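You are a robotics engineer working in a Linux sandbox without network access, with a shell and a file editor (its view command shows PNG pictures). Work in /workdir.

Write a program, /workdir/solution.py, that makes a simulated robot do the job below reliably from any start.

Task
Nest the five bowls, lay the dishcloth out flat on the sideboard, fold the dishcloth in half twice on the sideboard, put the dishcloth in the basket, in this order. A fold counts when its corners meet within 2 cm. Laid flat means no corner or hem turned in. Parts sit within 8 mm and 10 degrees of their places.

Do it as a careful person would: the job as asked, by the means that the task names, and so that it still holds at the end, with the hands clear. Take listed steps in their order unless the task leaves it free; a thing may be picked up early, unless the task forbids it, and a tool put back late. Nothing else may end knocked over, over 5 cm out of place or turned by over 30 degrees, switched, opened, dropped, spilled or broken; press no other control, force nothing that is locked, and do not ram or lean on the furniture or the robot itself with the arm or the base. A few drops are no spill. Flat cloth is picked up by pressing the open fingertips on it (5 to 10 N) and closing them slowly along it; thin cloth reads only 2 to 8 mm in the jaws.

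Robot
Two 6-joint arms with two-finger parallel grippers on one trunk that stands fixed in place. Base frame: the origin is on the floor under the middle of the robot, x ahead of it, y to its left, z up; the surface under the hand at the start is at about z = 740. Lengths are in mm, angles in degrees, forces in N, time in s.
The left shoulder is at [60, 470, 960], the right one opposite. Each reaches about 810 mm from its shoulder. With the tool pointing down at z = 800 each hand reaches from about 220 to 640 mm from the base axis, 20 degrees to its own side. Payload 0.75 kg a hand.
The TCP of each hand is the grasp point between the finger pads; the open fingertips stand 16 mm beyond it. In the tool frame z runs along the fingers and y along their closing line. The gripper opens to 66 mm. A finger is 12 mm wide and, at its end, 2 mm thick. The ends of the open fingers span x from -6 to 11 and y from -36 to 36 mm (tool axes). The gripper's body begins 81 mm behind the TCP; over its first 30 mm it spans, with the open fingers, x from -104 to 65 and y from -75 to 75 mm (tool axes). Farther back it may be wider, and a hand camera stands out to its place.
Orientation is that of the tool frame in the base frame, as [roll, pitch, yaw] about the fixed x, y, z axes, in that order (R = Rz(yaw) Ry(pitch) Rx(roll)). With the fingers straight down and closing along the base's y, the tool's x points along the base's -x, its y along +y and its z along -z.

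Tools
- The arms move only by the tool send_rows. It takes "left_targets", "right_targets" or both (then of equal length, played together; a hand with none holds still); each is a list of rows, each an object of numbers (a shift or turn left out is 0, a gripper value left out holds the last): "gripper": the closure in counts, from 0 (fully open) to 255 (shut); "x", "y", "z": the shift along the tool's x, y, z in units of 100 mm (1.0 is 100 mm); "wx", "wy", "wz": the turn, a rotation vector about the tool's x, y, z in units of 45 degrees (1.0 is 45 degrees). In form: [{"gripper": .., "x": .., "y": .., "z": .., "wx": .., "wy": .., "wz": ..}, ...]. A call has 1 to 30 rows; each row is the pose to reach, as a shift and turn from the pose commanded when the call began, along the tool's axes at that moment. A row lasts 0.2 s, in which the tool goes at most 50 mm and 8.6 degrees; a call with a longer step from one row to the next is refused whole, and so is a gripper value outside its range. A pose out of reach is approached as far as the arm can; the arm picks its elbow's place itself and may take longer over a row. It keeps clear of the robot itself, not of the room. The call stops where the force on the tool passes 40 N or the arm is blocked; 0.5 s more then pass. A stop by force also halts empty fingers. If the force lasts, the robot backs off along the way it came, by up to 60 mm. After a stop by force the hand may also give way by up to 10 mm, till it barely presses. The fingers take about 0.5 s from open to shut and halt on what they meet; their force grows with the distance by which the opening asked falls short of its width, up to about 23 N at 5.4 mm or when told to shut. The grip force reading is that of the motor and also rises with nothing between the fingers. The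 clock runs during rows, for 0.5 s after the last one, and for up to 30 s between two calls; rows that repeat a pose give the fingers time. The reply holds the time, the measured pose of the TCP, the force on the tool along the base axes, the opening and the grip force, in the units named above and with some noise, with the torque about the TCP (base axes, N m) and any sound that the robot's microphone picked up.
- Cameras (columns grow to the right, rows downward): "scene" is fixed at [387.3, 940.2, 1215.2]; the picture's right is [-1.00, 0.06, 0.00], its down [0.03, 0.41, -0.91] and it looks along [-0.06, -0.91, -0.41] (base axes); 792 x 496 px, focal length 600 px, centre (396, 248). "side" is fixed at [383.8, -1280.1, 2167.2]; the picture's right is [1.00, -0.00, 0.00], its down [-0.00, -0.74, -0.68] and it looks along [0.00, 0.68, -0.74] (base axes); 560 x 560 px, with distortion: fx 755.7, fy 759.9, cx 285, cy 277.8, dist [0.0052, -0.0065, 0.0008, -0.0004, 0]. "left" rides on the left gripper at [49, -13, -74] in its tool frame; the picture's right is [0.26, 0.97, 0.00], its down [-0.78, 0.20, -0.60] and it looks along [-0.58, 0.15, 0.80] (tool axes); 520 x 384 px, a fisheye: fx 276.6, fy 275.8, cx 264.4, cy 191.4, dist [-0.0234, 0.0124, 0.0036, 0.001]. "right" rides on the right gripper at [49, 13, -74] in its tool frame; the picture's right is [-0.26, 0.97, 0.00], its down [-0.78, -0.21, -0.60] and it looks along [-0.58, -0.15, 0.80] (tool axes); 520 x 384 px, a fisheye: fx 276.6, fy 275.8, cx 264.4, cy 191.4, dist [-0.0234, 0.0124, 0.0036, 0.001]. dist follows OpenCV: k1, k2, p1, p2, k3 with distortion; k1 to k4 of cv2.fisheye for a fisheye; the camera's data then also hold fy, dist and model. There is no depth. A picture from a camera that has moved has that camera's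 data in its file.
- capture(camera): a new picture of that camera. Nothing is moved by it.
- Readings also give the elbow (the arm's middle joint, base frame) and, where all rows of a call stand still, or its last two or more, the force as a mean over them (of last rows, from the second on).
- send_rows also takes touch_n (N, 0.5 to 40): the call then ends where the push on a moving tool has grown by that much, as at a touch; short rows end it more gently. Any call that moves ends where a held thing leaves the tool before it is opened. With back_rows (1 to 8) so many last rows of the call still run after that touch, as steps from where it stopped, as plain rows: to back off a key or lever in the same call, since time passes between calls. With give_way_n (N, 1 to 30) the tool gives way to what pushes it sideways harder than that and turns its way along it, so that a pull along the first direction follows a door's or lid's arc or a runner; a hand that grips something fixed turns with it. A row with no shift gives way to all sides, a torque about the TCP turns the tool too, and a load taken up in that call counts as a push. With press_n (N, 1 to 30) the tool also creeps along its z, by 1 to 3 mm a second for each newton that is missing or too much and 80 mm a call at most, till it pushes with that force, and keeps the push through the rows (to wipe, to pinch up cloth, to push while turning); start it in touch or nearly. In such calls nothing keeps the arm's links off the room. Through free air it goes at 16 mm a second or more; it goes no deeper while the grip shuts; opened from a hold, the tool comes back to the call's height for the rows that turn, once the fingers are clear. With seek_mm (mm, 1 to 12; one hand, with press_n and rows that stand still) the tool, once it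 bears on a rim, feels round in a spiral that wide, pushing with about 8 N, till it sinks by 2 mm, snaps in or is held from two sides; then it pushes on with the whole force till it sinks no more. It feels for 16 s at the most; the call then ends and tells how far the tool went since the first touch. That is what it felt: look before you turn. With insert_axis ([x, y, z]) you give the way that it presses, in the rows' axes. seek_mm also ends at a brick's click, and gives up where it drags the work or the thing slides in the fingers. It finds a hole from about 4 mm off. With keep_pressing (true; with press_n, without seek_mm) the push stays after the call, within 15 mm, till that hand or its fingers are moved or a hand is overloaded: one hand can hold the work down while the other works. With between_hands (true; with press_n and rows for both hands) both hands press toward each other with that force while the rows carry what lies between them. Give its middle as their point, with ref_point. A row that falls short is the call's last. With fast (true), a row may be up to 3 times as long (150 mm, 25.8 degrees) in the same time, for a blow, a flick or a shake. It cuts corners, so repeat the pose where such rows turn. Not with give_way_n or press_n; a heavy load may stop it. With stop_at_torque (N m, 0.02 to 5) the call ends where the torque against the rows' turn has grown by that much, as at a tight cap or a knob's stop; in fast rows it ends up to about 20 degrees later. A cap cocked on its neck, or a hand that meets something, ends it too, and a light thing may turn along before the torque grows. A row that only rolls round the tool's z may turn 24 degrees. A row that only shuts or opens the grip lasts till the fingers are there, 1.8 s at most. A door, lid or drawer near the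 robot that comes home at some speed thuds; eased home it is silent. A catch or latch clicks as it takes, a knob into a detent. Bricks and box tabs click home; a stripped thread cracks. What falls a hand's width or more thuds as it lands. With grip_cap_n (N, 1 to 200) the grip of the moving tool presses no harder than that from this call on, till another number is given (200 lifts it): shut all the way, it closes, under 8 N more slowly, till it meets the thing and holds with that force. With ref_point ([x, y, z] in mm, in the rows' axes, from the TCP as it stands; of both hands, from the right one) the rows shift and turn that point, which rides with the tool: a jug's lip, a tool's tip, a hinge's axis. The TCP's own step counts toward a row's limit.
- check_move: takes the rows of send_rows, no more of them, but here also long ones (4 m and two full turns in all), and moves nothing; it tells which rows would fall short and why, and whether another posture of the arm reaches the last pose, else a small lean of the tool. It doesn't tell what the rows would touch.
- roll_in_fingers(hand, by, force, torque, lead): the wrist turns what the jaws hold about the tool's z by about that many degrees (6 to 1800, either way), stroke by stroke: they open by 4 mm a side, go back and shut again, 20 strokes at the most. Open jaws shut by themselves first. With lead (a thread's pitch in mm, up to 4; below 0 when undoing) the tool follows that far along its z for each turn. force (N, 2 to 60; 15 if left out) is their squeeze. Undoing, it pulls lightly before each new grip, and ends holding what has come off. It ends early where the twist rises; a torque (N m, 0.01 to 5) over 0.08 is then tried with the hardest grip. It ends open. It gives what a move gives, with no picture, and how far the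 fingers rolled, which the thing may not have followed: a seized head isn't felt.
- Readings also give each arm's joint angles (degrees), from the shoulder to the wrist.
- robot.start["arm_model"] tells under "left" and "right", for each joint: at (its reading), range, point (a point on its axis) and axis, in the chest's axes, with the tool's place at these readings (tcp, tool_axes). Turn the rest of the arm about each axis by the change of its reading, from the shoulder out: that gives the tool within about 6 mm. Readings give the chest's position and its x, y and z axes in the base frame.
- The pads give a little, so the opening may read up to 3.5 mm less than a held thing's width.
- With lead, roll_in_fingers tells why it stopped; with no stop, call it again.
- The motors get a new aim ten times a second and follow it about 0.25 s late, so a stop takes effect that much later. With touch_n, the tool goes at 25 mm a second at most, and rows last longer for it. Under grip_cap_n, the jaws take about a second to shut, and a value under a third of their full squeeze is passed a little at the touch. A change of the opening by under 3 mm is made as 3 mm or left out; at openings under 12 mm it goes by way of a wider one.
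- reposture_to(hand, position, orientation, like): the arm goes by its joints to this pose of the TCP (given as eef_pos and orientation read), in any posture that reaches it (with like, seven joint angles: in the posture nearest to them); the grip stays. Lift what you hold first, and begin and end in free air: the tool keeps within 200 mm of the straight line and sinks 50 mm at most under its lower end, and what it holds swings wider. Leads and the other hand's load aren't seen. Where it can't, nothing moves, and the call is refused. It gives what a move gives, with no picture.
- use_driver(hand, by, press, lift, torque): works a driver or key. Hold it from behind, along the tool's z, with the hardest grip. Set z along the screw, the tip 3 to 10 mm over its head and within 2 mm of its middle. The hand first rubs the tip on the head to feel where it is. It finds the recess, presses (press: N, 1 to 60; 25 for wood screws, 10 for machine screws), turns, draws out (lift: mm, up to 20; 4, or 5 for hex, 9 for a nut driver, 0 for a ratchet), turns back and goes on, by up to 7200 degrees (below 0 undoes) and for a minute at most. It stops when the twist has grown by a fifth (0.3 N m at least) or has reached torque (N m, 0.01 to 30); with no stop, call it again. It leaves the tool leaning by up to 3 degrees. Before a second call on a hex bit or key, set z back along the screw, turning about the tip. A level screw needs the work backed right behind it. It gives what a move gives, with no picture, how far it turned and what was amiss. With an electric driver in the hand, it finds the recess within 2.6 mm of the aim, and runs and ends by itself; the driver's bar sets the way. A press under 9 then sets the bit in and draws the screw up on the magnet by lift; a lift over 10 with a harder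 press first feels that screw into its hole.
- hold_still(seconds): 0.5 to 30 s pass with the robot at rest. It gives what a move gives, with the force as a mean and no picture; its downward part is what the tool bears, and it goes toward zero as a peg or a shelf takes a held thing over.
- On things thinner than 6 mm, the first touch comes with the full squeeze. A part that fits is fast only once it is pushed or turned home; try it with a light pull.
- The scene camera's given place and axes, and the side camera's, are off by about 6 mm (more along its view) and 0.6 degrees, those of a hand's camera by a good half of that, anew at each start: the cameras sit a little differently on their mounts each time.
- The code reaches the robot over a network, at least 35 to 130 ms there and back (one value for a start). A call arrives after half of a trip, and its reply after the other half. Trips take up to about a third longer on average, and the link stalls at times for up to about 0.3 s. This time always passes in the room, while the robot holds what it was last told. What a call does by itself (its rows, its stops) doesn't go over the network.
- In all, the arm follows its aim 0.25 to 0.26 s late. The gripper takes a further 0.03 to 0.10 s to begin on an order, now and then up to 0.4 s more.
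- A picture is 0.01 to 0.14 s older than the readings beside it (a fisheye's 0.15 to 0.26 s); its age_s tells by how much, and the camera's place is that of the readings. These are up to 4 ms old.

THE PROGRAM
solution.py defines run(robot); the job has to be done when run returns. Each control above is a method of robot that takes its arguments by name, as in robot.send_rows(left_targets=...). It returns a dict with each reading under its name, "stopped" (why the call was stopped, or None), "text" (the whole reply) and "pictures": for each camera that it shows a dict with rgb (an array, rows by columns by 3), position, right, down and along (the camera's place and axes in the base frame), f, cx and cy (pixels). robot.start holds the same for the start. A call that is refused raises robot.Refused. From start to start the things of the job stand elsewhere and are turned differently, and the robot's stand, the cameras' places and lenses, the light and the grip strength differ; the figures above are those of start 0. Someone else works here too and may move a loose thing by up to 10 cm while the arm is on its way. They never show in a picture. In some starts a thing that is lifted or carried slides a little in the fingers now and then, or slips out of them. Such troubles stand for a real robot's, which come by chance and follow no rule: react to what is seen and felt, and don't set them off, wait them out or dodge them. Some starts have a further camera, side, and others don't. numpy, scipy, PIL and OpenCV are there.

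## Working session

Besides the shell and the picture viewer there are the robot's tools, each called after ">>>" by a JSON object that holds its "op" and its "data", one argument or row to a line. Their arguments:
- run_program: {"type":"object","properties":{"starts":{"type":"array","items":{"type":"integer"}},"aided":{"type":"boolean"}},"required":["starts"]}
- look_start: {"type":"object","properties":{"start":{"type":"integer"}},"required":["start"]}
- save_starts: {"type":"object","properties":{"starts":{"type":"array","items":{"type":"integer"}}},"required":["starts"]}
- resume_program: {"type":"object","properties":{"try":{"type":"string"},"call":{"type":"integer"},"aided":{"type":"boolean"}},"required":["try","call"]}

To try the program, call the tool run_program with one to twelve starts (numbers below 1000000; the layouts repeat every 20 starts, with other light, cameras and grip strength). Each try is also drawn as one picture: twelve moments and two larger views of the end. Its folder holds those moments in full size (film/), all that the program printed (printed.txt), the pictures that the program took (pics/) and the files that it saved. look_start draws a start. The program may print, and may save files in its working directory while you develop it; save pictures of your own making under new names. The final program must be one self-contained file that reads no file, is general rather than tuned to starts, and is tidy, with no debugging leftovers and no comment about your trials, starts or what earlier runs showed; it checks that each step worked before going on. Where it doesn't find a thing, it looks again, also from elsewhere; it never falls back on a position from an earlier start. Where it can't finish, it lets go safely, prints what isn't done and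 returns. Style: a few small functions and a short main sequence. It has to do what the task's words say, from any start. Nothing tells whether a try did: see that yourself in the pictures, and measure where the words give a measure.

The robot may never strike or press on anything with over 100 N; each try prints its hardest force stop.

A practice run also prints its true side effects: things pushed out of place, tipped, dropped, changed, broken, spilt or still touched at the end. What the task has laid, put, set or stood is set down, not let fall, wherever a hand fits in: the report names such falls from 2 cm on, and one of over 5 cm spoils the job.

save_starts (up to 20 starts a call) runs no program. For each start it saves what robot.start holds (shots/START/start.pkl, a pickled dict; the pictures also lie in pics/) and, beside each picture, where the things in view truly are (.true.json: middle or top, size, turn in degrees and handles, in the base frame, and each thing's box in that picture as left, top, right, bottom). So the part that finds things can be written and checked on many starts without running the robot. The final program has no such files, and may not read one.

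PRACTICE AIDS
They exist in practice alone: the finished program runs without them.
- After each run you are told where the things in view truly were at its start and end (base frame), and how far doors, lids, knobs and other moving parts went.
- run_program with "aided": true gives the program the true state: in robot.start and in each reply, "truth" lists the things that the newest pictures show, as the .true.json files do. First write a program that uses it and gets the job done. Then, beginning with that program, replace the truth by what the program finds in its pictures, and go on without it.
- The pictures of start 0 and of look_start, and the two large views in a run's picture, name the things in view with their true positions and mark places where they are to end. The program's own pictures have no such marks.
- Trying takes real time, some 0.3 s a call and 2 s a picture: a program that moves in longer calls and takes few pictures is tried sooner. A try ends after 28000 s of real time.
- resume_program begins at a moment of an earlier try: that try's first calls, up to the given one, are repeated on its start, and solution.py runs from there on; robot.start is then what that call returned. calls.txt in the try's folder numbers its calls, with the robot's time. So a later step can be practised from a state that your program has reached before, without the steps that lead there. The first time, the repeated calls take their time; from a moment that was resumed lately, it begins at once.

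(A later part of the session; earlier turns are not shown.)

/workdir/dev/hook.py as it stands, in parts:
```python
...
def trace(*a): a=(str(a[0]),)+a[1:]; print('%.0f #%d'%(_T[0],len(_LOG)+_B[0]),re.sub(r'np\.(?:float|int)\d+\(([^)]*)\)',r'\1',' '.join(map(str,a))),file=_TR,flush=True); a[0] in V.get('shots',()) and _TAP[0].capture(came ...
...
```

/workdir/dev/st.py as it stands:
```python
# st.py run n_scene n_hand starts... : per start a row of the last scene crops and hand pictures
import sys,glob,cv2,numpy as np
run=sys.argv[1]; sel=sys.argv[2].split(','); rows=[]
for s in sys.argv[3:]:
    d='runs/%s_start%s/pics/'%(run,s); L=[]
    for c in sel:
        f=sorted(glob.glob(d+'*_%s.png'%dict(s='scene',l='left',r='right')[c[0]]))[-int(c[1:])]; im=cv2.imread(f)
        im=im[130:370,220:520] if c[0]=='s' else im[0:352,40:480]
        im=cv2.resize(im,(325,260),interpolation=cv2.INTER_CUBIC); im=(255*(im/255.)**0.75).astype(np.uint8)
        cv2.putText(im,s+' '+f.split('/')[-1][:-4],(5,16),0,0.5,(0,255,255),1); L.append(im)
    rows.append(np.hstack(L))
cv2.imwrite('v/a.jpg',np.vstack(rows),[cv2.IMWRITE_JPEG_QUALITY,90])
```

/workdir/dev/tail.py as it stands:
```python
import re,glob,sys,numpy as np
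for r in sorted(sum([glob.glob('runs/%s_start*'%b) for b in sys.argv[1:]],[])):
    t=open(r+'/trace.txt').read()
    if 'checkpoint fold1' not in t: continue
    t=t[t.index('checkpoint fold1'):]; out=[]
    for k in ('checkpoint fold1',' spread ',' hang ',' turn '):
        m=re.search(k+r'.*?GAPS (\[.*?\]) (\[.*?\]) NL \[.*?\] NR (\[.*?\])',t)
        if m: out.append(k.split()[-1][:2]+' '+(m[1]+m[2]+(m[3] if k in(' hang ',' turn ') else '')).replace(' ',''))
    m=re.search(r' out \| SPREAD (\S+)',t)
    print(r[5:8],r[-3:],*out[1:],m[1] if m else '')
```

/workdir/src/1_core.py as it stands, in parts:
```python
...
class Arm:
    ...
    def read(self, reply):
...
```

>>> {"op": "run_program", "data": {
  "starts": [120,121,123,124,125,126,127,128,129,130,131,134],
  "aided": true
}}

```text
start 120: the program ran to its end; ended at 501 s after 364 calls; force stops 0; side effects: none; picture: runs/095_start120/film.png
truly, at the start (base frame, mm): blue prep bowl middle [337.0, 271.0, 765.0], turned -92.0 degrees; green prep bowl middle [542.0, 370.0, 763.0], turned -90.0 degrees; yellow prep bowl middle [436.0, 351.0, 761.0], turned -90.0 degrees; orange prep bowl middle [562.0, 136.0, 759.0], turned -85.0 degrees; red prep bowl middle [501.0, 243.0, 757.0], turned -108.0 degrees; dishcloth middle [417.0, -27.0, 753.0], its own corners [[337.0, 77.0, 741.0], [332.0, -116.0, 741.0], [520.0, -131.0, 751.0], [513.0, 61.0, 741.0]], 40% lying open; sideboard top [448.0, -30.0, 740.0], turned 90.0 degrees; cloth basket top [440.0, -355.0, 744.0], turned -90.0 degrees; basket middle [440.0, -355.0, 762.0], turned -90.0 degrees
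truly, at the end (base frame, mm): blue prep bowl middle [334.0, 314.0, 765.0], turned -92.0 degrees; green prep bowl middle [334.0, 315.0, 767.0], turned -69.0 degrees; yellow prep bowl middle [334.0, 319.0, 769.0], turned -89.0 degrees; orange prep bowl middle [333.0, 319.0, 771.0], turned -172.0 degrees; red prep bowl middle [333.0, 316.0, 773.0], turned -139.0 degrees; dishcloth middle [434.0, -369.0, 748.0], its own corners [[495.0, -275.0, 748.0], [487.0, -288.0, 746.0], [518.0, -297.0, 745.0], [491.0, -277.0, 750.0]], 29% lying open; sideboard top [448.0, -30.0, 740.0], turned 90.0 degrees; cloth basket top [440.0, -355.0, 744.0], turned -90.0 degrees; basket middle [440.0, -355.0, 762.0], turned -90.0 degrees

start 121: the program ran to its end; ended at 516 s after 363 calls; force stops 0; side effects: none; picture: runs/095_start121/film.png
truly, at the start (base frame, mm): blue prep bowl middle [338.0, 221.0, 765.0], turned -95.0 degrees; green prep bowl middle [567.0, 344.0, 763.0], turned -90.0 degrees; yellow prep bowl middle [382.0, 354.0, 761.0], turned -108.0 degrees; orange prep bowl middle [534.0, 141.0, 759.0], turned -122.0 degrees; red prep bowl middle [515.0, 241.0, 757.0], turned -86.0 degrees; dishcloth middle [417.0, -28.0, 753.0], its own corners [[337.0, 77.0, 741.0], [332.0, -116.0, 741.0], [520.0, -131.0, 751.0], [513.0, 60.0, 741.0]], 40% lying open; sideboard top [448.0, -30.0, 740.0], turned 90.0 degrees; cloth basket top [440.0, -355.0, 744.0], turned -90.0 degrees; basket middle [440.0, -355.0, 762.0], turned -90.0 degrees
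truly, at the end (base frame, mm): blue prep bowl middle [338.0, 319.0, 765.0], turned -96.0 degrees; green prep bowl middle [339.0, 321.0, 767.0], turned -61.0 degrees; yellow prep bowl middle [340.0, 325.0, 769.0], turned -106.0 degrees; orange prep bowl middle [341.0, 322.0, 771.0], turned -178.0 degrees; red prep bowl middle [340.0, 320.0, 773.0], turned -136.0 degrees; dishcloth middle [435.0, -371.0, 750.0], its own corners [[498.0, -279.0, 746.0], [485.0, -288.0, 746.0], [510.0, -296.0, 745.0], [496.0, -283.0, 750.0]], 27% lying open; sideboard top [448.0, -30.0, 740.0], turned 90.0 degrees; cloth basket top [440.0, -355.0, 744.0], turned -90.0 degrees; basket middle [440.0, -355.0, 762.0], turned -90.0 degrees

start 123: the program ran to its end; ended at 521 s after 367 calls; force stops 0; side effects: none; picture: runs/095_start123/film.png
truly, at the start (base frame, mm): blue prep bowl middle [333.0, 289.0, 765.0], turned -99.0 degrees; green prep bowl middle [557.0, 373.0, 763.0], turned -90.0 degrees; yellow prep bowl middle [449.0, 369.0, 761.0], turned -96.0 degrees; orange prep bowl middle [462.0, 164.0, 759.0], turned -93.0 degrees; red prep bowl middle [545.0, 149.0, 757.0], turned -103.0 degrees; dishcloth middle [417.0, -27.0, 753.0], its own corners [[337.0, 77.0, 741.0], [332.0, -116.0, 741.0], [520.0, -131.0, 751.0], [513.0, 61.0, 741.0]], 40% lying open; sideboard top [448.0, -30.0, 740.0], turned 90.0 degrees; cloth basket top [440.0, -355.0, 744.0], turned -90.0 degrees; basket middle [440.0, -355.0, 762.0], turned -90.0 degrees
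truly, at the end (base frame, mm): blue prep bowl middle [332.0, 320.0, 765.0], turned -98.0 degrees; green prep bowl middle [333.0, 322.0, 767.0], turned -59.0 degrees; yellow prep bowl middle [335.0, 325.0, 769.0], turned -96.0 degrees; orange prep bowl middle [335.0, 324.0, 771.0], turned -108.0 degrees; red prep bowl middle [333.0, 321.0, 773.0], turned 179.0 degrees; dishcloth middle [437.0, -367.0, 750.0], its own corners [[515.0, -283.0, 746.0], [491.0, -286.0, 747.0], [508.0, -289.0, 745.0], [514.0, -292.0, 748.0]], 28% lying open; sideboard top [448.0, -30.0, 740.0], turned 90.0 degrees; cloth basket top [440.0, -355.0, 744.0], turned -90.0 degrees; basket middle [440.0, -355.0, 762.0], turned -90.0 degrees

start 124: the program ran to its end; ended at 530 s after 370 calls; force stops 0; side effects: none; picture: runs/095_start124/film.png
truly, at the start (base frame, mm): blue prep bowl middle [356.0, 196.0, 765.0], turned -73.0 degrees; green prep bowl middle [559.0, 363.0, 763.0], turned -86.0 degrees; yellow prep bowl middle [376.0, 356.0, 761.0], turned -77.0 degrees; orange prep bowl middle [485.0, 147.0, 759.0], turned -86.0 degrees; red prep bowl middle [547.0, 261.0, 757.0], turned -86.0 degrees; dishcloth middle [417.0, -27.0, 753.0], its own corners [[337.0, 77.0, 741.0], [332.0, -116.0, 741.0], [520.0, -131.0, 751.0], [513.0, 61.0, 741.0]], 40% lying open; sideboard top [448.0, -30.0, 740.0], turned 90.0 degrees; cloth basket top [440.0, -355.0, 744.0], turned -90.0 degrees
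truly, at the end (base frame, mm): blue prep bowl middle [357.0, 318.0, 765.0], turned -76.0 degrees; green prep bowl middle [357.0, 319.0, 767.0], turned -72.0 degrees; yellow prep bowl middle [358.0, 323.0, 769.0], turned -66.0 degrees; orange prep bowl middle [356.0, 321.0, 771.0], turned -99.0 degrees; red prep bowl middle [360.0, 323.0, 773.0], turned -82.0 degrees; dishcloth middle [436.0, -367.0, 749.0], its own corners [[508.0, -279.0, 747.0], [493.0, -288.0, 747.0], [508.0, -290.0, 745.0], [505.0, -284.0, 750.0]], 26% lying open; sideboard top [448.0, -30.0, 740.0], turned 90.0 degrees; cloth basket top [440.0, -355.0, 744.0], turned -90.0 degrees; basket middle [440.0, -355.0, 762.0], turned -90.0 degrees

start 125: the program ran to its end; ended at 469 s after 340 calls; force stops 0; side effects: none; picture: runs/095_start125/film.png
truly, at the start (base frame, mm): blue prep bowl middle [349.0, 220.0, 765.0], turned -79.0 degrees; green prep bowl middle [564.0, 354.0, 763.0], turned -88.0 degrees; yellow prep bowl middle [439.0, 371.0, 761.0], turned -97.0 degrees; orange prep bowl middle [465.0, 185.0, 759.0], turned -82.0 degrees; red prep bowl middle [554.0, 176.0, 757.0], turned -100.0 degrees; dishcloth middle [417.0, -27.0, 753.0], its own corners [[337.0, 77.0, 741.0], [332.0, -116.0, 741.0], [520.0, -131.0, 751.0], [513.0, 61.0, 741.0]], 40% lying open; sideboard top [448.0, -30.0, 740.0], turned 90.0 degrees; cloth basket top [440.0, -355.0, 744.0], turned -90.0 degrees; basket middle [440.0, -355.0, 762.0], turned -90.0 degrees
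truly, at the end (base frame, mm): blue prep bowl middle [351.0, 318.0, 765.0], turned -81.0 degrees; green prep bowl middle [353.0, 321.0, 767.0], turned -78.0 degrees; yellow prep bowl middle [355.0, 325.0, 769.0], turned -103.0 degrees; orange prep bowl middle [354.0, 324.0, 771.0], turned -97.0 degrees; red prep bowl middle [355.0, 324.0, 773.0], turned -173.0 degrees; dishcloth middle [390.0, 22.0, 747.0], its own corners [[443.0, 117.0, 741.0], [416.0, 116.0, 741.0], [458.0, 98.0, 741.0], [453.0, 112.0, 748.0]], 29% lying open; sideboard top [448.0, -30.0, 740.0], turned 90.0 degrees; cloth basket top [440.0, -355.0, 744.0], turned -90.0 degrees; basket middle [440.0, -355.0, 762.0], turned -90.0 degrees
Not done: a fold did not come out even.

start 126: the program ran to its end; ended at 494 s after 337 calls; force stops 0; side effects: none; picture: runs/095_start126/film.png
truly, at the start (base frame, mm): blue prep bowl middle [333.0, 319.0, 765.0], turned -86.0 degrees; green prep bowl middle [570.0, 343.0, 763.0], turned -83.0 degrees; yellow prep bowl middle [452.0, 373.0, 761.0], turned -89.0 degrees; orange prep bowl middle [452.0, 210.0, 759.0], turned -85.0 degrees; red prep bowl middle [587.0, 140.0, 757.0], turned -119.0 degrees; dishcloth middle [417.0, -27.0, 753.0], its own corners [[337.0, 77.0, 741.0], [332.0, -116.0, 741.0], [520.0, -131.0, 751.0], [513.0, 61.0, 741.0]], 40% lying open; sideboard top [448.0, -30.0, 740.0], turned 90.0 degrees; cloth basket top [440.0, -355.0, 744.0], turned -90.0 degrees
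truly, at the end (base frame, mm): blue prep bowl middle [331.0, 316.0, 765.0], turned -86.0 degrees; green prep bowl middle [333.0, 318.0, 767.0], turned -52.0 degrees; yellow prep bowl middle [334.0, 322.0, 769.0], turned -87.0 degrees; orange prep bowl middle [332.0, 322.0, 771.0], turned -84.0 degrees; red prep bowl middle [335.0, 323.0, 773.0], turned -162.0 degrees; dishcloth middle [437.0, -373.0, 750.0], its own corners [[518.0, -291.0, 748.0], [509.0, -301.0, 747.0], [516.0, -303.0, 745.0], [513.0, -309.0, 751.0]], 25% lying open; sideboard top [448.0, -30.0, 740.0], turned 90.0 degrees; cloth basket top [440.0, -355.0, 744.0], turned -90.0 degrees; basket middle [440.0, -355.0, 762.0], turned -90.0 degrees

start 127: the program ran to its end; ended at 505 s after 351 calls; force stops 0; side effects: none; picture: runs/095_start127/film.png
truly, at the start (base frame, mm): blue prep bowl middle [338.0, 272.0, 765.0], turned -76.0 degrees; green prep bowl middle [545.0, 360.0, 763.0], turned -85.0 degrees; yellow prep bowl middle [373.0, 383.0, 761.0], turned -89.0 degrees; orange prep bowl middle [482.0, 211.0, 759.0], turned -81.0 degrees; red prep bowl middle [570.0, 263.0, 757.0], turned -101.0 degrees; dishcloth middle [417.0, -28.0, 753.0], its own corners [[337.0, 77.0, 741.0], [332.0, -116.0, 741.0], [520.0, -131.0, 751.0], [513.0, 60.0, 741.0]], 40% lying open; sideboard top [448.0, -30.0, 740.0], turned 90.0 degrees; cloth basket top [440.0, -355.0, 744.0], turned -90.0 degrees; basket middle [440.0, -355.0, 762.0], turned -90.0 degrees
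truly, at the end (base frame, mm): blue prep bowl middle [337.0, 319.0, 765.0], turned -75.0 degrees; green prep bowl middle [338.0, 323.0, 767.0], turned -72.0 degrees; yellow prep bowl middle [337.0, 322.0, 769.0], turned -90.0 degrees; orange prep bowl middle [336.0, 319.0, 771.0], turned -83.0 degrees; red prep bowl middle [339.0, 322.0, 773.0], turned -37.0 degrees; dishcloth middle [440.0, -379.0, 751.0], its own corners [[521.0, -296.0, 745.0], [501.0, -299.0, 746.0], [514.0, -305.0, 745.0], [519.0, -313.0, 748.0]], 26% lying open; sideboard top [448.0, -30.0, 740.0], turned 90.0 degrees; cloth basket top [440.0, -355.0, 744.0], turned -90.0 degrees; basket middle [440.0, -355.0, 762.0], turned -90.0 degrees

start 128: the program ran to its end; ended at 534 s after 363 calls; force stops 0; side effects: none; picture: runs/095_start128/film.png
truly, at the start (base frame, mm): blue prep bowl middle [350.0, 206.0, 765.0], turned -69.0 degrees; green prep bowl middle [558.0, 355.0, 763.0], turned -92.0 degrees; yellow prep bowl middle [393.0, 367.0, 761.0], turned -106.0 degrees; orange prep bowl middle [503.0, 128.0, 759.0], turned -60.0 degrees; red prep bowl middle [480.0, 223.0, 757.0], turned -98.0 degrees; dishcloth middle [417.0, -28.0, 753.0], its own corners [[337.0, 77.0, 741.0], [332.0, -116.0, 741.0], [520.0, -131.0, 751.0], [513.0, 60.0, 741.0]], 40% lying open; sideboard top [448.0, -30.0, 740.0], turned 90.0 degrees; cloth basket top [440.0, -355.0, 744.0], turned -90.0 degrees; basket middle [440.0, -355.0, 762.0], turned -90.0 degrees
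truly, at the end (base frame, mm): blue prep bowl middle [350.0, 321.0, 765.0], turned -68.0 degrees; green prep bowl middle [351.0, 324.0, 767.0], turned -75.0 degrees; yellow prep bowl middle [351.0, 327.0, 769.0], turned -106.0 degrees; orange prep bowl middle [351.0, 328.0, 771.0], turned -103.0 degrees; red prep bowl middle [351.0, 325.0, 773.0], turned -94.0 degrees; dishcloth middle [434.0, -367.0, 750.0], its own corners [[499.0, -276.0, 746.0], [454.0, -274.0, 748.0], [515.0, -292.0, 745.0], [506.0, -278.0, 747.0]], 30% lying open; sideboard top [448.0, -30.0, 740.0], turned 90.0 degrees; cloth basket top [440.0, -355.0, 744.0], turned -90.0 degrees; basket middle [440.0, -355.0, 762.0], turned -90.0 degrees

start 129: the program ran to its end; ended at 522 s after 364 calls; force stops 0; side effects: none; picture: runs/095_start129/film.png
truly, at the start (base frame, mm): blue prep bowl middle [341.0, 278.0, 765.0], turned -96.0 degrees; green prep bowl middle [551.0, 367.0, 763.0], turned -95.0 degrees; yellow prep bowl middle [439.0, 359.0, 761.0], turned -89.0 degrees; orange prep bowl middle [472.0, 264.0, 759.0], turned -90.0 degrees; red prep bowl middle [559.0, 148.0, 757.0], turned -79.0 degrees; dishcloth middle [417.0, -28.0, 753.0], its own corners [[337.0, 77.0, 741.0], [332.0, -116.0, 741.0], [520.0, -131.0, 751.0], [513.0, 60.0, 741.0]], 40% lying open; sideboard top [448.0, -30.0, 740.0], turned 90.0 degrees; cloth basket top [440.0, -355.0, 744.0], turned -90.0 degrees; basket middle [440.0, -355.0, 762.0], turned -90.0 degrees
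truly, at the end (base frame, mm): blue prep bowl middle [339.0, 319.0, 765.0], turned -96.0 degrees; green prep bowl middle [339.0, 317.0, 767.0], turned -83.0 degrees; yellow prep bowl middle [340.0, 318.0, 769.0], turned -85.0 degrees; orange prep bowl middle [341.0, 322.0, 771.0], turned -84.0 degrees; red prep bowl middle [339.0, 320.0, 773.0], turned -169.0 degrees; dishcloth middle [445.0, -370.0, 750.0], its own corners [[528.0, -294.0, 747.0], [514.0, -299.0, 746.0], [531.0, -308.0, 745.0], [528.0, -306.0, 750.0]], 26% lying open; sideboard top [448.0, -30.0, 740.0], turned 90.0 degrees; cloth basket top [440.0, -355.0, 744.0], turned -90.0 degrees; basket middle [440.0, -355.0, 762.0], turned -90.0 degrees

start 130: the program ran to its end; ended at 520 s after 373 calls; force stops 0; side effects: none; picture: runs/095_start130/film.png
truly, at the start (base frame, mm): blue prep bowl middle [324.0, 262.0, 765.0], turned -92.0 degrees; green prep bowl middle [546.0, 371.0, 763.0], turned -88.0 degrees; yellow prep bowl middle [426.0, 379.0, 761.0], turned -89.0 degrees; orange prep bowl middle [589.0, 123.0, 759.0], turned -88.0 degrees; red prep bowl middle [532.0, 273.0, 757.0], turned -73.0 degrees; dishcloth middle [417.0, -28.0, 753.0], its own corners [[337.0, 77.0, 741.0], [332.0, -116.0, 741.0], [520.0, -131.0, 751.0], [513.0, 60.0, 741.0]], 40% lying open; sideboard top [448.0, -30.0, 740.0], turned 90.0 degrees; cloth basket top [440.0, -355.0, 744.0], turned -90.0 degrees; basket middle [440.0, -355.0, 762.0], turned -90.0 degrees
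truly, at the end (base frame, mm): blue prep bowl middle [324.0, 318.0, 765.0], turned -93.0 degrees; green prep bowl middle [323.0, 320.0, 767.0], turned -54.0 degrees; yellow prep bowl middle [320.0, 322.0, 769.0], turned -93.0 degrees; orange prep bowl middle [324.0, 321.0, 771.0], turned -150.0 degrees; red prep bowl middle [325.0, 323.0, 773.0], turned -62.0 degrees; dishcloth middle [437.0, -359.0, 749.0], its own corners [[504.0, -273.0, 746.0], [481.0, -265.0, 747.0], [516.0, -282.0, 745.0], [504.0, -289.0, 760.0]], 28% lying open; sideboard top [448.0, -30.0, 740.0], turned 90.0 degrees; cloth basket top [440.0, -355.0, 744.0], turned -90.0 degrees; basket middle [440.0, -355.0, 762.0], turned -90.0 degrees

start 131: the program ran to its end; ended at 535 s after 375 calls; force stops 0; side effects: none; picture: runs/095_start131/film.png
truly, at the start (base frame, mm): blue prep bowl middle [356.0, 245.0, 765.0], turned -89.0 degrees; green prep bowl middle [555.0, 349.0, 763.0], turned -82.0 degrees; yellow prep bowl middle [326.0, 363.0, 761.0], turned -91.0 degrees; orange prep bowl middle [484.0, 244.0, 759.0], turned -91.0 degrees; red prep bowl middle [562.0, 166.0, 757.0], turned -91.0 degrees; dishcloth middle [417.0, -27.0, 753.0], its own corners [[337.0, 77.0, 741.0], [332.0, -116.0, 741.0], [520.0, -131.0, 751.0], [513.0, 61.0, 741.0]], 40% lying open; sideboard top [448.0, -30.0, 740.0], turned 90.0 degrees; cloth basket top [440.0, -355.0, 744.0], turned -90.0 degrees; basket middle [440.0, -355.0, 762.0], turned -90.0 degrees
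truly, at the end (base frame, mm): blue prep bowl middle [355.0, 318.0, 765.0], turned -85.0 degrees; green prep bowl middle [358.0, 318.0, 767.0], turned -64.0 degrees; yellow prep bowl middle [358.0, 320.0, 769.0], turned -88.0 degrees; orange prep bowl middle [357.0, 320.0, 771.0], turned -83.0 degrees; red prep bowl middle [355.0, 320.0, 773.0], turned -162.0 degrees; dishcloth middle [428.0, -363.0, 749.0], its own corners [[476.0, -261.0, 745.0], [499.0, -288.0, 747.0], [503.0, -287.0, 745.0], [482.0, -277.0, 752.0]], 29% lying open; sideboard top [448.0, -30.0, 740.0], turned 90.0 degrees; cloth basket top [440.0, -355.0, 744.0], turned -90.0 degrees; basket middle [440.0, -355.0, 762.0], turned -90.0 degrees

start 134: the program ran to its end; ended at 541 s after 364 calls; force stops 0; side effects: none; picture: runs/095_start134/film.png
truly, at the start (base frame, mm): blue prep bowl middle [333.0, 201.0, 765.0], turned -99.0 degrees; green prep bowl middle [572.0, 354.0, 763.0], turned -90.0 degrees; yellow prep bowl middle [464.0, 382.0, 761.0], turned -90.0 degrees; orange prep bowl middle [504.0, 167.0, 759.0], turned -80.0 degrees; red prep bowl middle [545.0, 250.0, 757.0], turned -77.0 degrees; dishcloth middle [417.0, -27.0, 753.0], its own corners [[337.0, 77.0, 741.0], [332.0, -116.0, 741.0], [520.0, -131.0, 751.0], [513.0, 61.0, 741.0]], 40% lying open; sideboard top [448.0, -30.0, 740.0], turned 90.0 degrees; cloth basket top [440.0, -355.0, 744.0], turned -90.0 degrees; basket middle [440.0, -355.0, 762.0], turned -90.0 degrees
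truly, at the end (base frame, mm): blue prep bowl middle [334.0, 318.0, 765.0], turned -101.0 degrees; green prep bowl middle [338.0, 318.0, 767.0], turned -54.0 degrees; yellow prep bowl middle [338.0, 323.0, 769.0], turned -93.0 degrees; orange prep bowl middle [335.0, 321.0, 771.0], turned -106.0 degrees; red prep bowl middle [336.0, 325.0, 773.0], turned -51.0 degrees; dishcloth middle [434.0, -361.0, 749.0], its own corners [[507.0, -271.0, 745.0], [466.0, -269.0, 746.0], [512.0, -290.0, 745.0], [505.0, -276.0, 749.0]], 30% lying open; sideboard top [448.0, -30.0, 740.0], turned 90.0 degrees; cloth basket top [440.0, -355.0, 744.0], turned -90.0 degrees; basket middle [440.0, -355.0, 762.0], turned -90.0 degrees
```

```bash
cd /workdir; cat > dev/row.py <<'E'
import re,glob,sys
keys=sys.argv[1].split(',')
for r in sorted(sum([glob.glob('runs/%s_start*'%b) for b in sys.argv[2:]],[])):
    t=open(r+'/trace.txt').read(); v=re.search(r' V (.*)',t); out=[re.sub(r"'\w+': |[{} ]",'',v[1]) if v else '']
    if 'checkpoint flat' not in t: print(r[5:],'no flat'); continue
    t=t[t.index('checkpoint flat'):]
    for k in keys:
        k,_,w=k.partition(':'); n=0
        if k[-1].isdigit() and not k.startswith('fold'): k,n=k[:-1],int(k[-1])
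        ms=re.findall(r'#\d+ (?:checkpoint )?'+k+r' (.*)',t)
        if len(ms)<=n: out.append('-'); continue
        m=ms[n]; g=re.search(r'GAPS \[(.*?), (.*?), .*?\] \[(.*?), (.*?), .*?\] NL \[(.*?), (.*?), .*?\] NR \[(.*?), (.*?), (.*?)\]',m); s=re.search(r'SPREAD (\S+) at \S+ \S+ \S+ (\[\[.*\]\])',m)
        if w=='t': x=m.split('|')[0].replace(' ','')
        elif g: x={'':'(%s,%s|%s,%s)'%g.groups()[:4],'L':'(%s,%s)'%g.groups()[:2],'R':'(%s,%s)'%g.groups()[2:4],'N':'(%s,%s|NR %s,%s)'%(g.groups()[2:4]+g.groups()[6:8])}[w]
        elif s: x=s[1]+(' '+' '.join('%d,%d'%tuple(c[:2]) for c in eval(s[2])) if w=='c' else '')
        else: x='?'
        out.append(k[:3]+x)
    print(r[5:8],r[-3:],*out)
E
python3 dev/row.py closed:t,eased:t,tight:t,fold1 095; python3 dev/row.py fold1,scooped:L,traced:L,in:L,spread,hang1,hang2:R,turn:N,out:c 095;  python3 dev/row.py out:c,scooped1:c,rim:c,OUTLINE2:c 095
```

```text
095 120 0,9 clo[(2.5,16.6,12.7),(2.4,25.0,8.1)] - - fol(0,0|1,2)
095 121 1,9 clo[(2.3,31.4,8.7),(2.3,25.2,10.3)] - - fol(0,-1|9,2)
095 123 1,7 clo[(2.6,12.7,8.9),(2.6,11.7,12.7)] - - fol(-1,-4|5,0)
095 124 0,9 clo[(2.5,22.9,9.9),(2.5,23.0,7.3)] - - fol(2,-3|1,3)
095 125 1,9 clo[(2.0,29.7,9.5),(2.2,29.1,13.0)] - - fol(0,0|6,4)
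095 126 0,7 clo[(2.7,10.4,10.1),(2.9,5.5,10.8)] eas[(2.7,10.5,-3.4,0.9),(2.9,5.8,-3.4,0.2)] tig[(2.7,10.4),(2.9,5.3)] fol(0,-2|2,0)
095 127 1,7 clo[(2.7,15.5,9.4),(2.7,10.6,8.9)] - - fol(0,-3|4,2)
095 128 0,9 clo[(2.2,32.9,10.6),(1.9,32.8,12.6)] - - fol(4,-1|2,1)
095 129 1,9 clo[(7.0,2.4,11.2),(2.4,26.0,9.3)] eas[(2.4,24.4,-3.7,2.5),(2.4,26.1,-2.5,1.8)] tig[(2.4,24.4),(2.4,26.1)] fol(-1,-3|5,2)
095 130 0,7 clo[(2.4,26.5,6.2),(2.4,20.5,4.7)] - - fol(7,-4|1,-2)
095 131 1,7 clo[(2.5,9.3,7.6),(2.9,7.2,5.5)] eas[(2.5,9.4,-2.1,2.7),(2.9,6.8,-3.6,0.9)] tig[(2.5,9.2),(2.9,6.7)] fol(0,-2|0,0)
095 134 0,7 clo[(2.3,25.3,9.7),(2.3,29.1,12.5)] - - fol(0,-2|2,1)
095 120 0,9 fol(0,0|1,2) sco(-7,1) tra(-3,-3) in(-3,-3) spr(-5,-3|1,3) han(-6,-4|15,-28) han(15,-27) tur(30,-16|NR 455,107) out37.7 -4,10 -10,-2 20,-18 -6,8
095 121 1,9 fol(0,-1|9,2) sco(-4,-1) tra(-1,-2) in(-1,-2) spr(-2,-3|9,3) han(-2,-4|13,-16) han(14,-20) tur(25,-16|NR 448,116) out33.0 -3,10 -10,0 16,-16 -4,6
095 123 1,7 fol(-1,-4|5,0) sco(-6,-2) tra(-2,-4) in(-2,-5) spr(-3,-5|6,1) han(-3,-5|9,-18) han(11,-18) tur(17,-4|NR 453,111) out22.9 6,7 -16,-2 4,-6 6,2
095 124 0,9 fol(2,-3|1,3) sco(-4,0) tra(-3,-3) in(-3,-5) spr(-5,-4|1,3) han(-5,-5|10,-22) han(11,-20) tur(17,-9|NR 453,115) out24.7 3,10 -12,-3 9,-14 1,7
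095 125 1,9 fol(0,0|6,4) sco(-6,0) tra(-2,-3) in(-1,-3) spr(-3,-2|5,4) han(-3,-3|15,-22) han(14,-23) tur(39,-20|NR 426,111) out45.7 0,6 -26,5 16,-13 10,2
095 126 0,7 fol(0,-2|2,0) sco(-5,-2) tra(-3,-4) in(-2,-5) spr(-3,-5|3,0) han(-4,-6|6,-10) han(6,-12) tur(9,-5|NR 458,111) out16.4 1,8 -6,-3 3,-8 2,3
095 127 1,7 fol(0,-3|4,2) sco(-7,-2) tra(-3,-4) in(-2,-5) spr(-3,-5|3,2) han(-4,-5|6,-21) han(6,-18) tur(14,-9|NR 438,114) out18.7 6,5 -12,3 2,-6 6,-1
095 128 0,9 fol(4,-1|2,1) sco(4,-2) tra(1,-3) in(3,-2) spr(2,-3|2,0) han(1,-3|29,-29) han(28,-20) tur(63,-34|NR 423,112) out72.0 3,3 -39,12 26,-19 9,3
095 129 1,9 fol(-1,-3|5,2) sco(-8,-3) tra(-2,-5) in(-3,-4) spr(-6,-4|6,2) han(-6,-4|9,-15) han(9,-17) tur(19,-8|NR 459,113) out23.0 -2,9 -8,-2 11,-10 -2,4
095 130 0,7 fol(7,-4|1,-2) sco(-1,-3) tra(3,-1) in(-1,-2) spr(-1,-3|1,-2) han(0,-4|13,-25) han(12,-22) tur(29,-17|NR 432,121) out34.0 2,-1 -18,9 12,-7 3,-2
095 131 1,7 fol(0,-2|0,0) sco(-1,-2) tra(9,6) in(1,13) spr(-10,15|0,-2) han(-10,11|2,-13) han(2,-14) tur(6,-2|NR 488,113) out37.9 -11,-3 8,-5 14,-7 -11,15
095 134 0,7 fol(0,-2|2,1) sco(-8,-1) tra(-5,-4) in(-5,-4) spr(-7,-3|2,2) han(-7,-3|17,-34) han(17,-37) tur(44,-30|NR 448,111) out54.4 4,6 -28,12 18,-17 8,-1
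095 120 0,9 out37.7 -4,10 -10,-2 20,-18 -6,8 sco37.0 -4,10 -10,-2 20,-17 -6,8 rim33.8 -2,10 -11,-4 19,-14 -7,8 OUT34.0 -3,9 -11,-4 20,-13 -7,7
095 121 1,9 out33.0 -3,10 -10,0 16,-16 -4,6 sco32.2 -3,10 -10,0 16,-16 -3,5 rim26.9 1,7 -12,0 13,-10 -1,4 OUT26.3 1,8 -12,-2 13,-10 -1,4
095 123 1,7 out22.9 6,7 -16,-2 4,-6 6,2 sco22.9 6,8 -15,-2 4,-6 6,0 rim24.2 8,4 -16,2 1,-2 7,-4 OUT24.2 8,4 -16,2 1,-2 7,-4
095 124 0,9 out24.7 3,10 -12,-3 9,-14 1,7 sco23.8 3,10 -12,-2 9,-12 0,4 rim18.9 5,7 -11,-3 5,-6 1,2 OUT17.5 4,6 -10,-3 4,-5 2,1
095 125 1,9 out45.7 0,6 -26,5 16,-13 10,2 - - -
095 126 0,7 out16.4 1,8 -6,-3 3,-8 2,3 sco16.8 0,11 -4,0 4,-5 0,-5 rim19.2 4,10 -4,0 2,-2 -2,-8 OUT18.9 4,10 -5,0 2,-2 -1,-8
095 127 1,7 out18.7 6,5 -12,3 2,-6 6,-1 sco19.8 6,6 -13,4 2,-6 5,-4 rim22.3 7,6 -13,4 0,-2 5,-9 OUT22.9 7,7 -13,4 0,-2 5,-10
095 128 0,9 out72.0 3,3 -39,12 26,-19 9,3 sco71.1 3,4 -38,12 26,-19 9,3 rim64.1 6,4 -39,8 21,-13 12,0 OUT63.7 6,4 -40,6 22,-12 12,2
095 129 1,9 out23.0 -2,9 -8,-2 11,-10 -2,4 sco21.6 -2,10 -9,0 10,-8 1,-1 rim19.3 2,8 -12,2 6,-6 2,-4 OUT19.3 3,8 -11,3 6,-6 3,-4
095 130 0,7 out34.0 2,-1 -18,9 12,-7 3,-2 sco34.0 2,0 -19,10 11,-6 5,-3 rim38.5 2,6 -20,7 14,-3 2,-10 OUT39.0 3,4 -20,12 15,-5 3,-12
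095 131 1,7 out37.9 -11,-3 8,-5 14,-7 -11,15 sco36.1 -10,-3 8,-5 14,-7 -10,14 rim42.4 -14,13 8,-8 14,-8 -8,2 OUT37.5 -14,17 9,-10 13,-9 -8,1
095 134 0,7 out54.4 4,6 -28,12 18,-17 8,-1 sco54.7 4,5 -29,12 18,-16 8,-1 rim51.0 10,6 -31,10 14,-14 8,0 OUT50.6 10,6 -32,8 14,-14 8,0
```

```bash
cd /workdir; ls runs/095_start128/pics | tail -14 | tr '\n' ' '; python3 dev/st.py 095 s5,s4,s2,l1,r2 128 134 120 126
```

```text
335_left.json 335_left.png 343_scene.json 343_scene.png 360_left.json 360_left.png 372_right.json 372_right.png 382_right.json 382_right.png 384_right.json 384_right.png 404_right.json 404_right.png 
```

View /workdir/v/a.jpg

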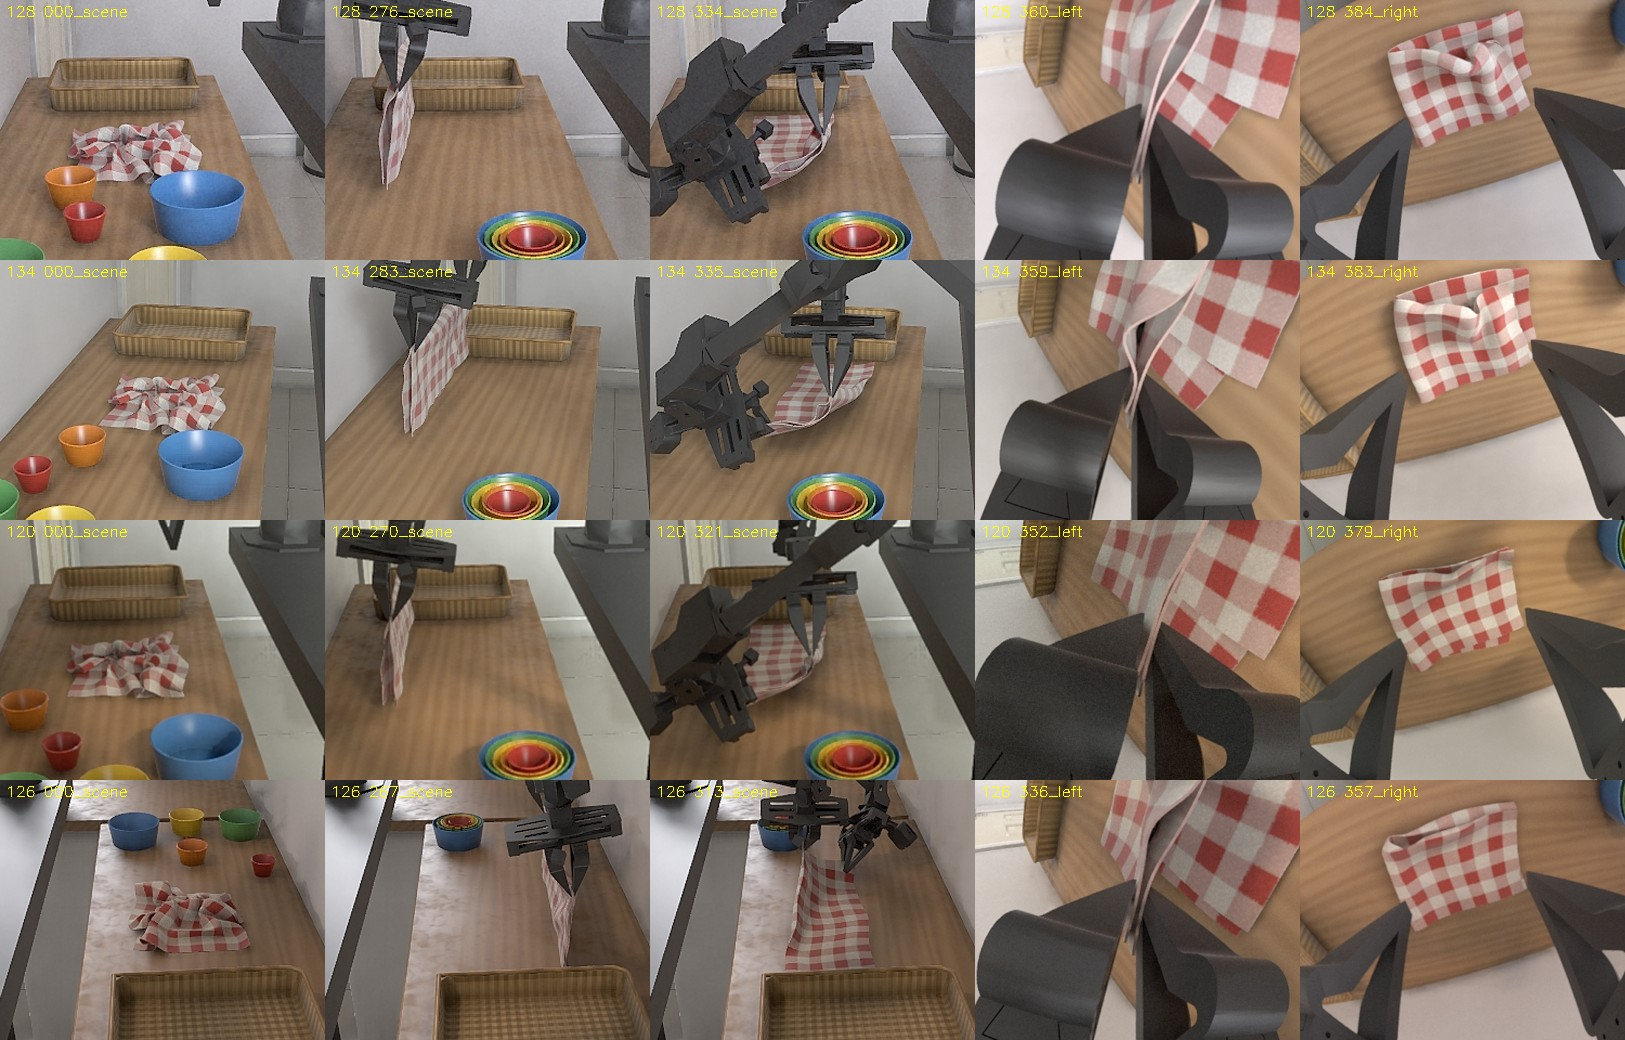

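```bash
cd /workdir; python3 - <<'E'
import glob,cv2,numpy as np
L=[]
for r in ['095_start%d'%s for s in (128,134,120,125,130,126,127,124,123)]+['094_start122']+['089_start%d'%s for s in (127,128)]:
    f=sorted(glob.glob('runs/%s/pics/*_scene.png'%r)); 
    im=cv2.imread(f[-1] if r[:3]!='089' else f[-2]); im=im[0:350,270:490]; im=cv2.resize(im,None,fx=1.25,fy=1.25,interpolation=cv2.INTER_CUBIC); im=(255*(im/255.)**0.75).astype(np.uint8)
    cv2.putText(im,r[:3]+r[-3:],(5,16),0,0.5,(0,255,255),1); L.append(im)
cv2.imwrite('v/a.jpg',np.vstack([np.hstack(L[:6]),np.hstack(L[6:])]),[cv2.IMWRITE_JPEG_QUALITY,90])
E
python3 dev/tail.py 089 090 | cut -c1-150; sed -n '/^def take_crease/,/^def base_corner/p' src_091/6_cloth.py | cut -c1-170
```

```text
089 124 sp [-7,20,23][-1,3,2] ha [-8,15,24][-2,-31,-8][522,203,789] tu [-10,18,21][-3,1,-2][522,53,743] 
089 125 sp [-3,-9,-6][0,-3,1] ha [-3,-9,-7][-14,-30,0][442,176,741] tu [-3,-9,-6][0,4,-2][433,108,743] 30.5
089 126 sp [3,-17,-11][2,-1,2] ha [3,-13,-13][-24,-30,-2][452,177,743] tu [3,-16,-10][1,-13,-2][422,115,743] 33.2
089 127 sp [0,-6,-2][2,2,1] ha [1,-5,-2][-6,-22,0][450,185,741] tu [1,-5,-1][-1,-4,-2][446,114,743] 39.6
089 128 sp [0,-12,-6][2,2,1] ha [0,-11,-9][-18,-23,0][436,185,741] tu [-1,-12,-6][2,-8,-2][417,111,743] 22.3
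089 129 sp [-2,-5,-3][1,3,1] ha [-2,-5,-4][-1,-11,0][441,167,741] tu [-2,-5,-3][4,-9,-1][419,124,742] 30.1
089 130 sp [-1,-10,-3][21,3,0] ha [0,-10,-5][13,-29,-2][442,188,743] tu [0,-10,-4][19,0,-2][461,116,743] 19.1
089 131 sp [-5,-12,-8][-1,3,2] ha [-2,-11,-11][-4,-7,0][439,181,741] tu [-2,-12,-7][0,-11,-2][416,119,743] 30.3
089 132 sp [-4,-13,-8][2,2,1] ha [-3,-10,-10][-27,-24,0][455,175,741] tu [-2,-12,-8][-21,5,0][449,114,741] 21.4
089 133 sp [-2,-6,-3][2,2,1] ha [-1,-6,-4][-6,-21,-3][468,185,744] tu [0,-5,-2][2,-4,-1][455,110,742] 18.7
089 134 sp [2,-3,0][4,2,1] ha [3,-2,1][-10,-21,-3][501,185,750] tu [4,-1,1][0,-3,-2][488,117,743] 24.2
089 135 sp [0,-5,-2][2,3,1] ha [1,-5,-3][-14,-27,-1][464,188,742] tu [1,-4,-2][0,-4,-2][460,114,743] 19.0
090 136 sp [9,-15,-9][-3,-6,1] ha [8,-14,-12][-12,-45,-9][466,191,750] tu [7,-16,-10][-3,10,-2][470,121,743] 29.8
090 137 sp [3,-17,-19][-42,-5,-28] ha [3,-17,-20][-52,3,-22][478,163,763] tu [1,-22,-14][-25,5,0][480,98,741] 32.6
090 139 sp [13,2,4][-25,20,-27] ha [13,2,4][-29,26,-28][486,143,771] tu [13,3,4][-40,29,0][501,83,741] 62.2
090 140 
090 141 
090 142 sp [0,-22,-39][1,1,1] ha [-21,-10,-80][-10,-9,0][439,186,741] tu [-19,-12,-62][-19,1,0][431,130,741] 65.3
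090 143 sp [11,-23,-21][-49,-21,-26] ha [10,-22,-22][-54,-9,-26][494,173,767] tu [10,-25,-18][-39,22,0][489,87,741] 44.8
090 144 sp [4,-13,-8][15,1,1] ha [5,-10,-9][-8,-21,-7][464,181,751] tu [6,-12,-6][2,-5,-1][452,105,742] 30.1
090 145 sp [10,-21,-17][-42,-7,-31] ha [10,-20,-17][-37,14,-30][509,150,774] tu [7,-24,-14][-32,26,0][509,64,741] 74.2
090 146 sp [-2,-16,-9][2,0,2] ha [-3,-15,-12][-24,-21,-3][454,204,747] tu [-4,-16,-8][0,-8,-1][446,133,742] 18.5
090 147 sp [17,-16,-13][-48,30,-47] ha [19,-15,-14][-68,-1,-46][521,168,793] tu [20,-17,-12][-68,57,0][519,40,741] 
```

View /workdir/v/a.jpg

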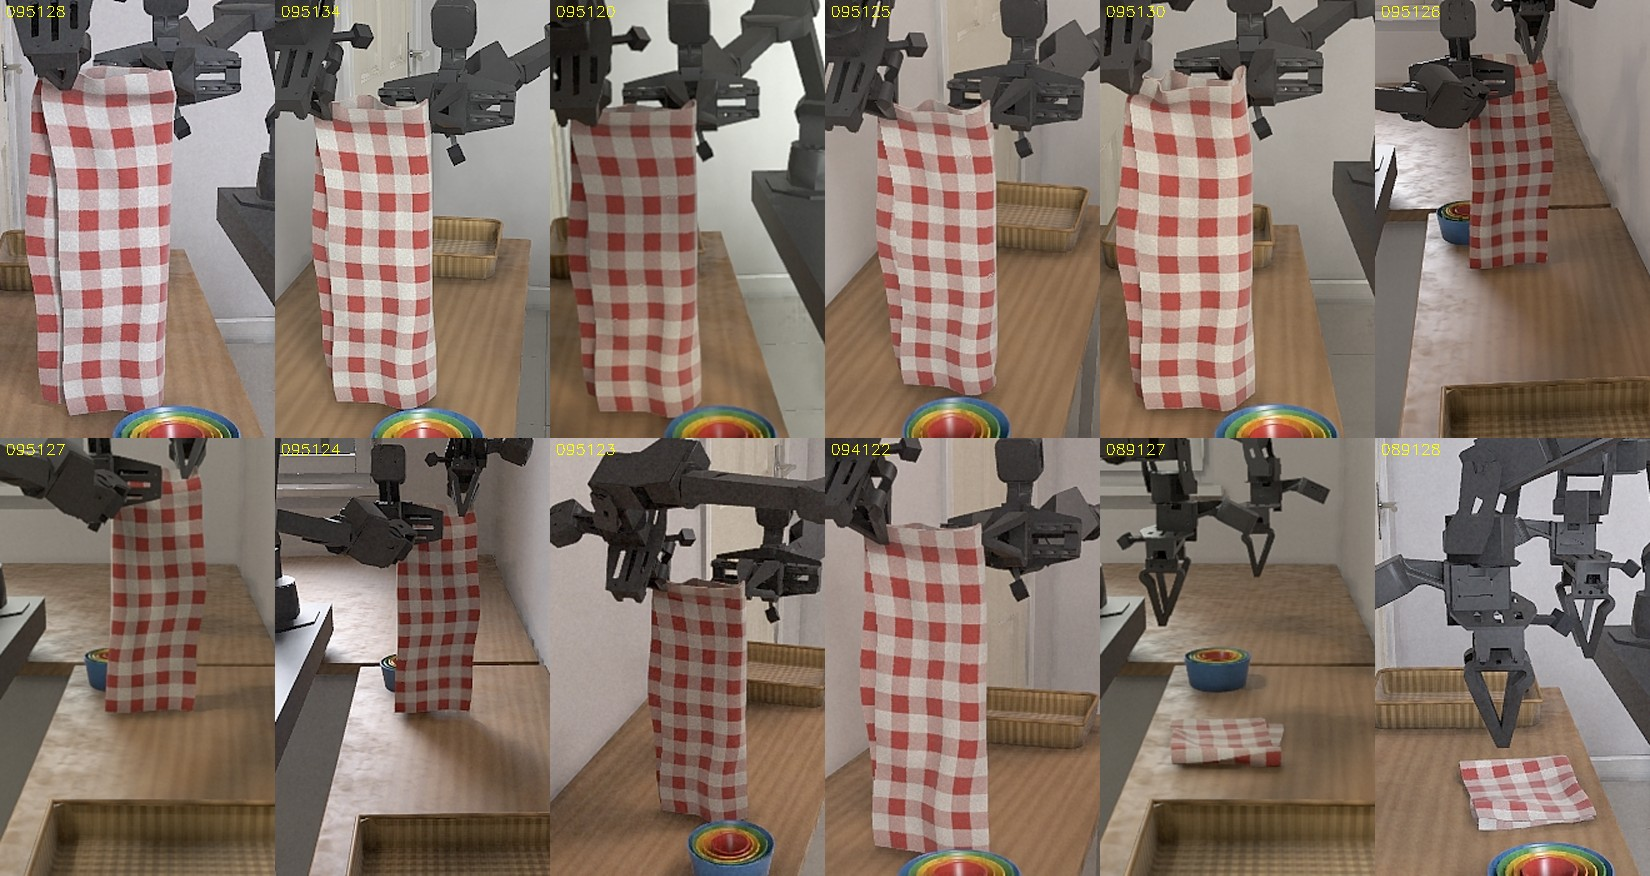

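```bash
cd /workdir; sed -n '/the second fold/,/putting it in/p' runs/089_start127/solution.py | grep -v "trace(\|^$" | cut -c1-170; grep -A6 "^def vary" runs/089_start127/solution.py
```

```text
# ---------------------------------------------------------------- the second fold
ASIDE = at((400, 330), 170), pointing()       # where the left hand waits
INSET = np.array([15.0, 19.0, 0.0])           # from the left fingertips to the corner that they hold
def crease_hold(point, lean=25, roll=25):
    """Right hand on the first crease: its tips swung along it by lean, and toward the hems by roll."""
    return point, turn([lean, 0, 0]) @ turn([0, -roll, 0]) @ pointing(90)
def corner_hold(point, dip=38, roll=90):
    """Left hand at the strip's end, closing sideways at roll 0 and from above and below at roll 90."""
    return point, pointing(-90, 90 - dip, -90) @ turn([0, 0, 180 + roll])
def raise_end(body):
    """Take the strip by the left end of its crease and raise that, so that the corners stand out."""
    left, right = body.arms
    middle = check_fold(find_cloth(body), (BREADTH / 2, LENGTH))[0]
    plan = Plan(overlook(body, left, middle + [-35, LENGTH / 2 - 10, 0], 200), body)
    end = plan.edge(middle + [-20, LENGTH / 2 - 50, 0], 90)
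    spot = at(Plan(plan.view, body, 14).edge(end - [0, 18, 0], 180) + [12, 0, 0], 5)
    travel(body, left, ASIDE, rest=0)
    scoop(body, right, crease_hold(spot))
    carry(body, [{right: crease_hold(at(spot + [x, y, 0], height), lean, roll)} for x, y, height, lean, roll in (
        (5, -2, 30, 28, 15), (25, -12, 90, 38, 0), (45, -35, 150, 50, -3), (50, -55, 190, 60, 0),
        (50, -68, 188, 60, 0))], speed=60, tolerance=1.5)
def raised_corner(body):
    """The corners that stand out from the raised end, where two lines of sight to them cross."""
    arm, top = body.left, body.right.pose[0]
    weights, moments = np.zeros((3, 3)), np.zeros(3)
    for offset, dip in (((-10, 75, -25), 58), ((-10, 115, -75), 38)):
        travel(body, arm, corner_hold(top + offset, dip, 0), clearance=150 * (dip > 50), width=OPEN, rest=2)
        plan = Plan(body.look(arm), body, 0, red=0.11)
        if len(plan.points) < 1000:
            raise Mishap("the raised end of the dishcloth was not seen")
        sight = unit(plan.corner(90) - plan.view.eye)
        across = np.eye(3) - np.outer(sight, sight)
        weights, moments = weights + across, moments + across @ plan.view.eye
    corner = np.linalg.solve(weights, moments)
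    if abs(np.linalg.norm(corner - top) - 125) > 25:
        raise Mishap("the corners of the dishcloth do not stand out")
    return corner
def take_corner(body):
    """Take the raised corners by their faces and spread the end level between the hands; its span."""
    left, right = body.arms
    top, corner = right.pose[0], raised_corner(body)
    axes = corner_hold(corner, roll=0)[1]
    grip = corner + axes @ [INSET[0], 0, INSET[1]] + [3, 0, 0]
    body.go({left: [(grip - 30 * axes[:, 2], axes)]}, speed=60, rest=0)
    body.go({left: [(grip, axes)]}, speed=40, tolerance=1.5)
    shut_slowly(body, [left])
    check_hold([left])
    span = np.linalg.norm(grip - top)
    def station(roll):
        point = top + roll * np.array([-0.5, 0.3, 0.5])
        way = np.cos(np.radians(roll)) * unit(grip - top) + np.sin(np.radians(roll)) * level(0)
        return {right: crease_hold(point, 60 + roll / 9, roll / 9), left: corner_hold(point + span * way, roll=roll)}
    carry(body, [station(roll) for roll in (20, 40, 60, 75, 90)], speed=60)
    return span
def lay_over(body, span):
    """Hang the strip, lay its lower half down and bring the held end back over it; the quarter's middle."""
    left, right = body.arms
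    def station(y, height, lean, dip=38, roll=5, x=350 + span):
        point = at((x, y), height)
        return {right: crease_hold(point + [-span, 3, 8], lean, roll), left: corner_hold(point, dip)}
    carry(body, [station(130, 290, 85, 45), station(195, 336, 95, 48)], speed=80, tolerance=2)
    checkpoint(body, "hang", span)
    carry(body, [station(*each) for each in ((125, 316, 95, 48), (55, 296, 95, 48), (15, 270, 92, 46),
                                             (-25, 235, 90, 44), (-60, 195, 85, 42), (-80, V['H'], 80))])
    carry(body, [station(152 * np.sin(np.radians(angle)) - 74, 135 * np.cos(np.radians(angle)) + 12, lean, roll=roll)
                 for angle, lean, roll in ((15, 68, 0), (35, 52, -3), (55, 38, 0), (67, 32, 6))], speed=60, tolerance=1.5)
    plan = Plan(body.look(left), body)
    base = plan.corner(45)
    x, y, _ = base - INSET + [0, V['over'], 0]
    carry(body, [station(y - 2, 35, 26, roll=12, x=x)], speed=50, tolerance=1.5)
    carry(body, [station(y, 14, 25, roll=15, x=x)], speed=40, tolerance=1.5)
    body.go({left: [shifted(left.goal, 3 * UP)]}, width=10, rest=3)
    body.go({left: [shifted(left.goal, [0, back, up]) for back, up in ((22, 2), (40, 20), (50, 70))]}, speed=40)
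    release(body, [right])
    travel(body, left, ASIDE, rest=0)
    return at(base - [BREADTH / 4, LENGTH / 4, 0])
# ---------------------------------------------------------------- putting it in the basket
def vary(robot):
    k=here()
    V.update(H=[140,147,154][k%3],over=[0,4][k//3%2],shots=('hang','turn','hover','low','OUTLINE'))
    trace('V',V)
```

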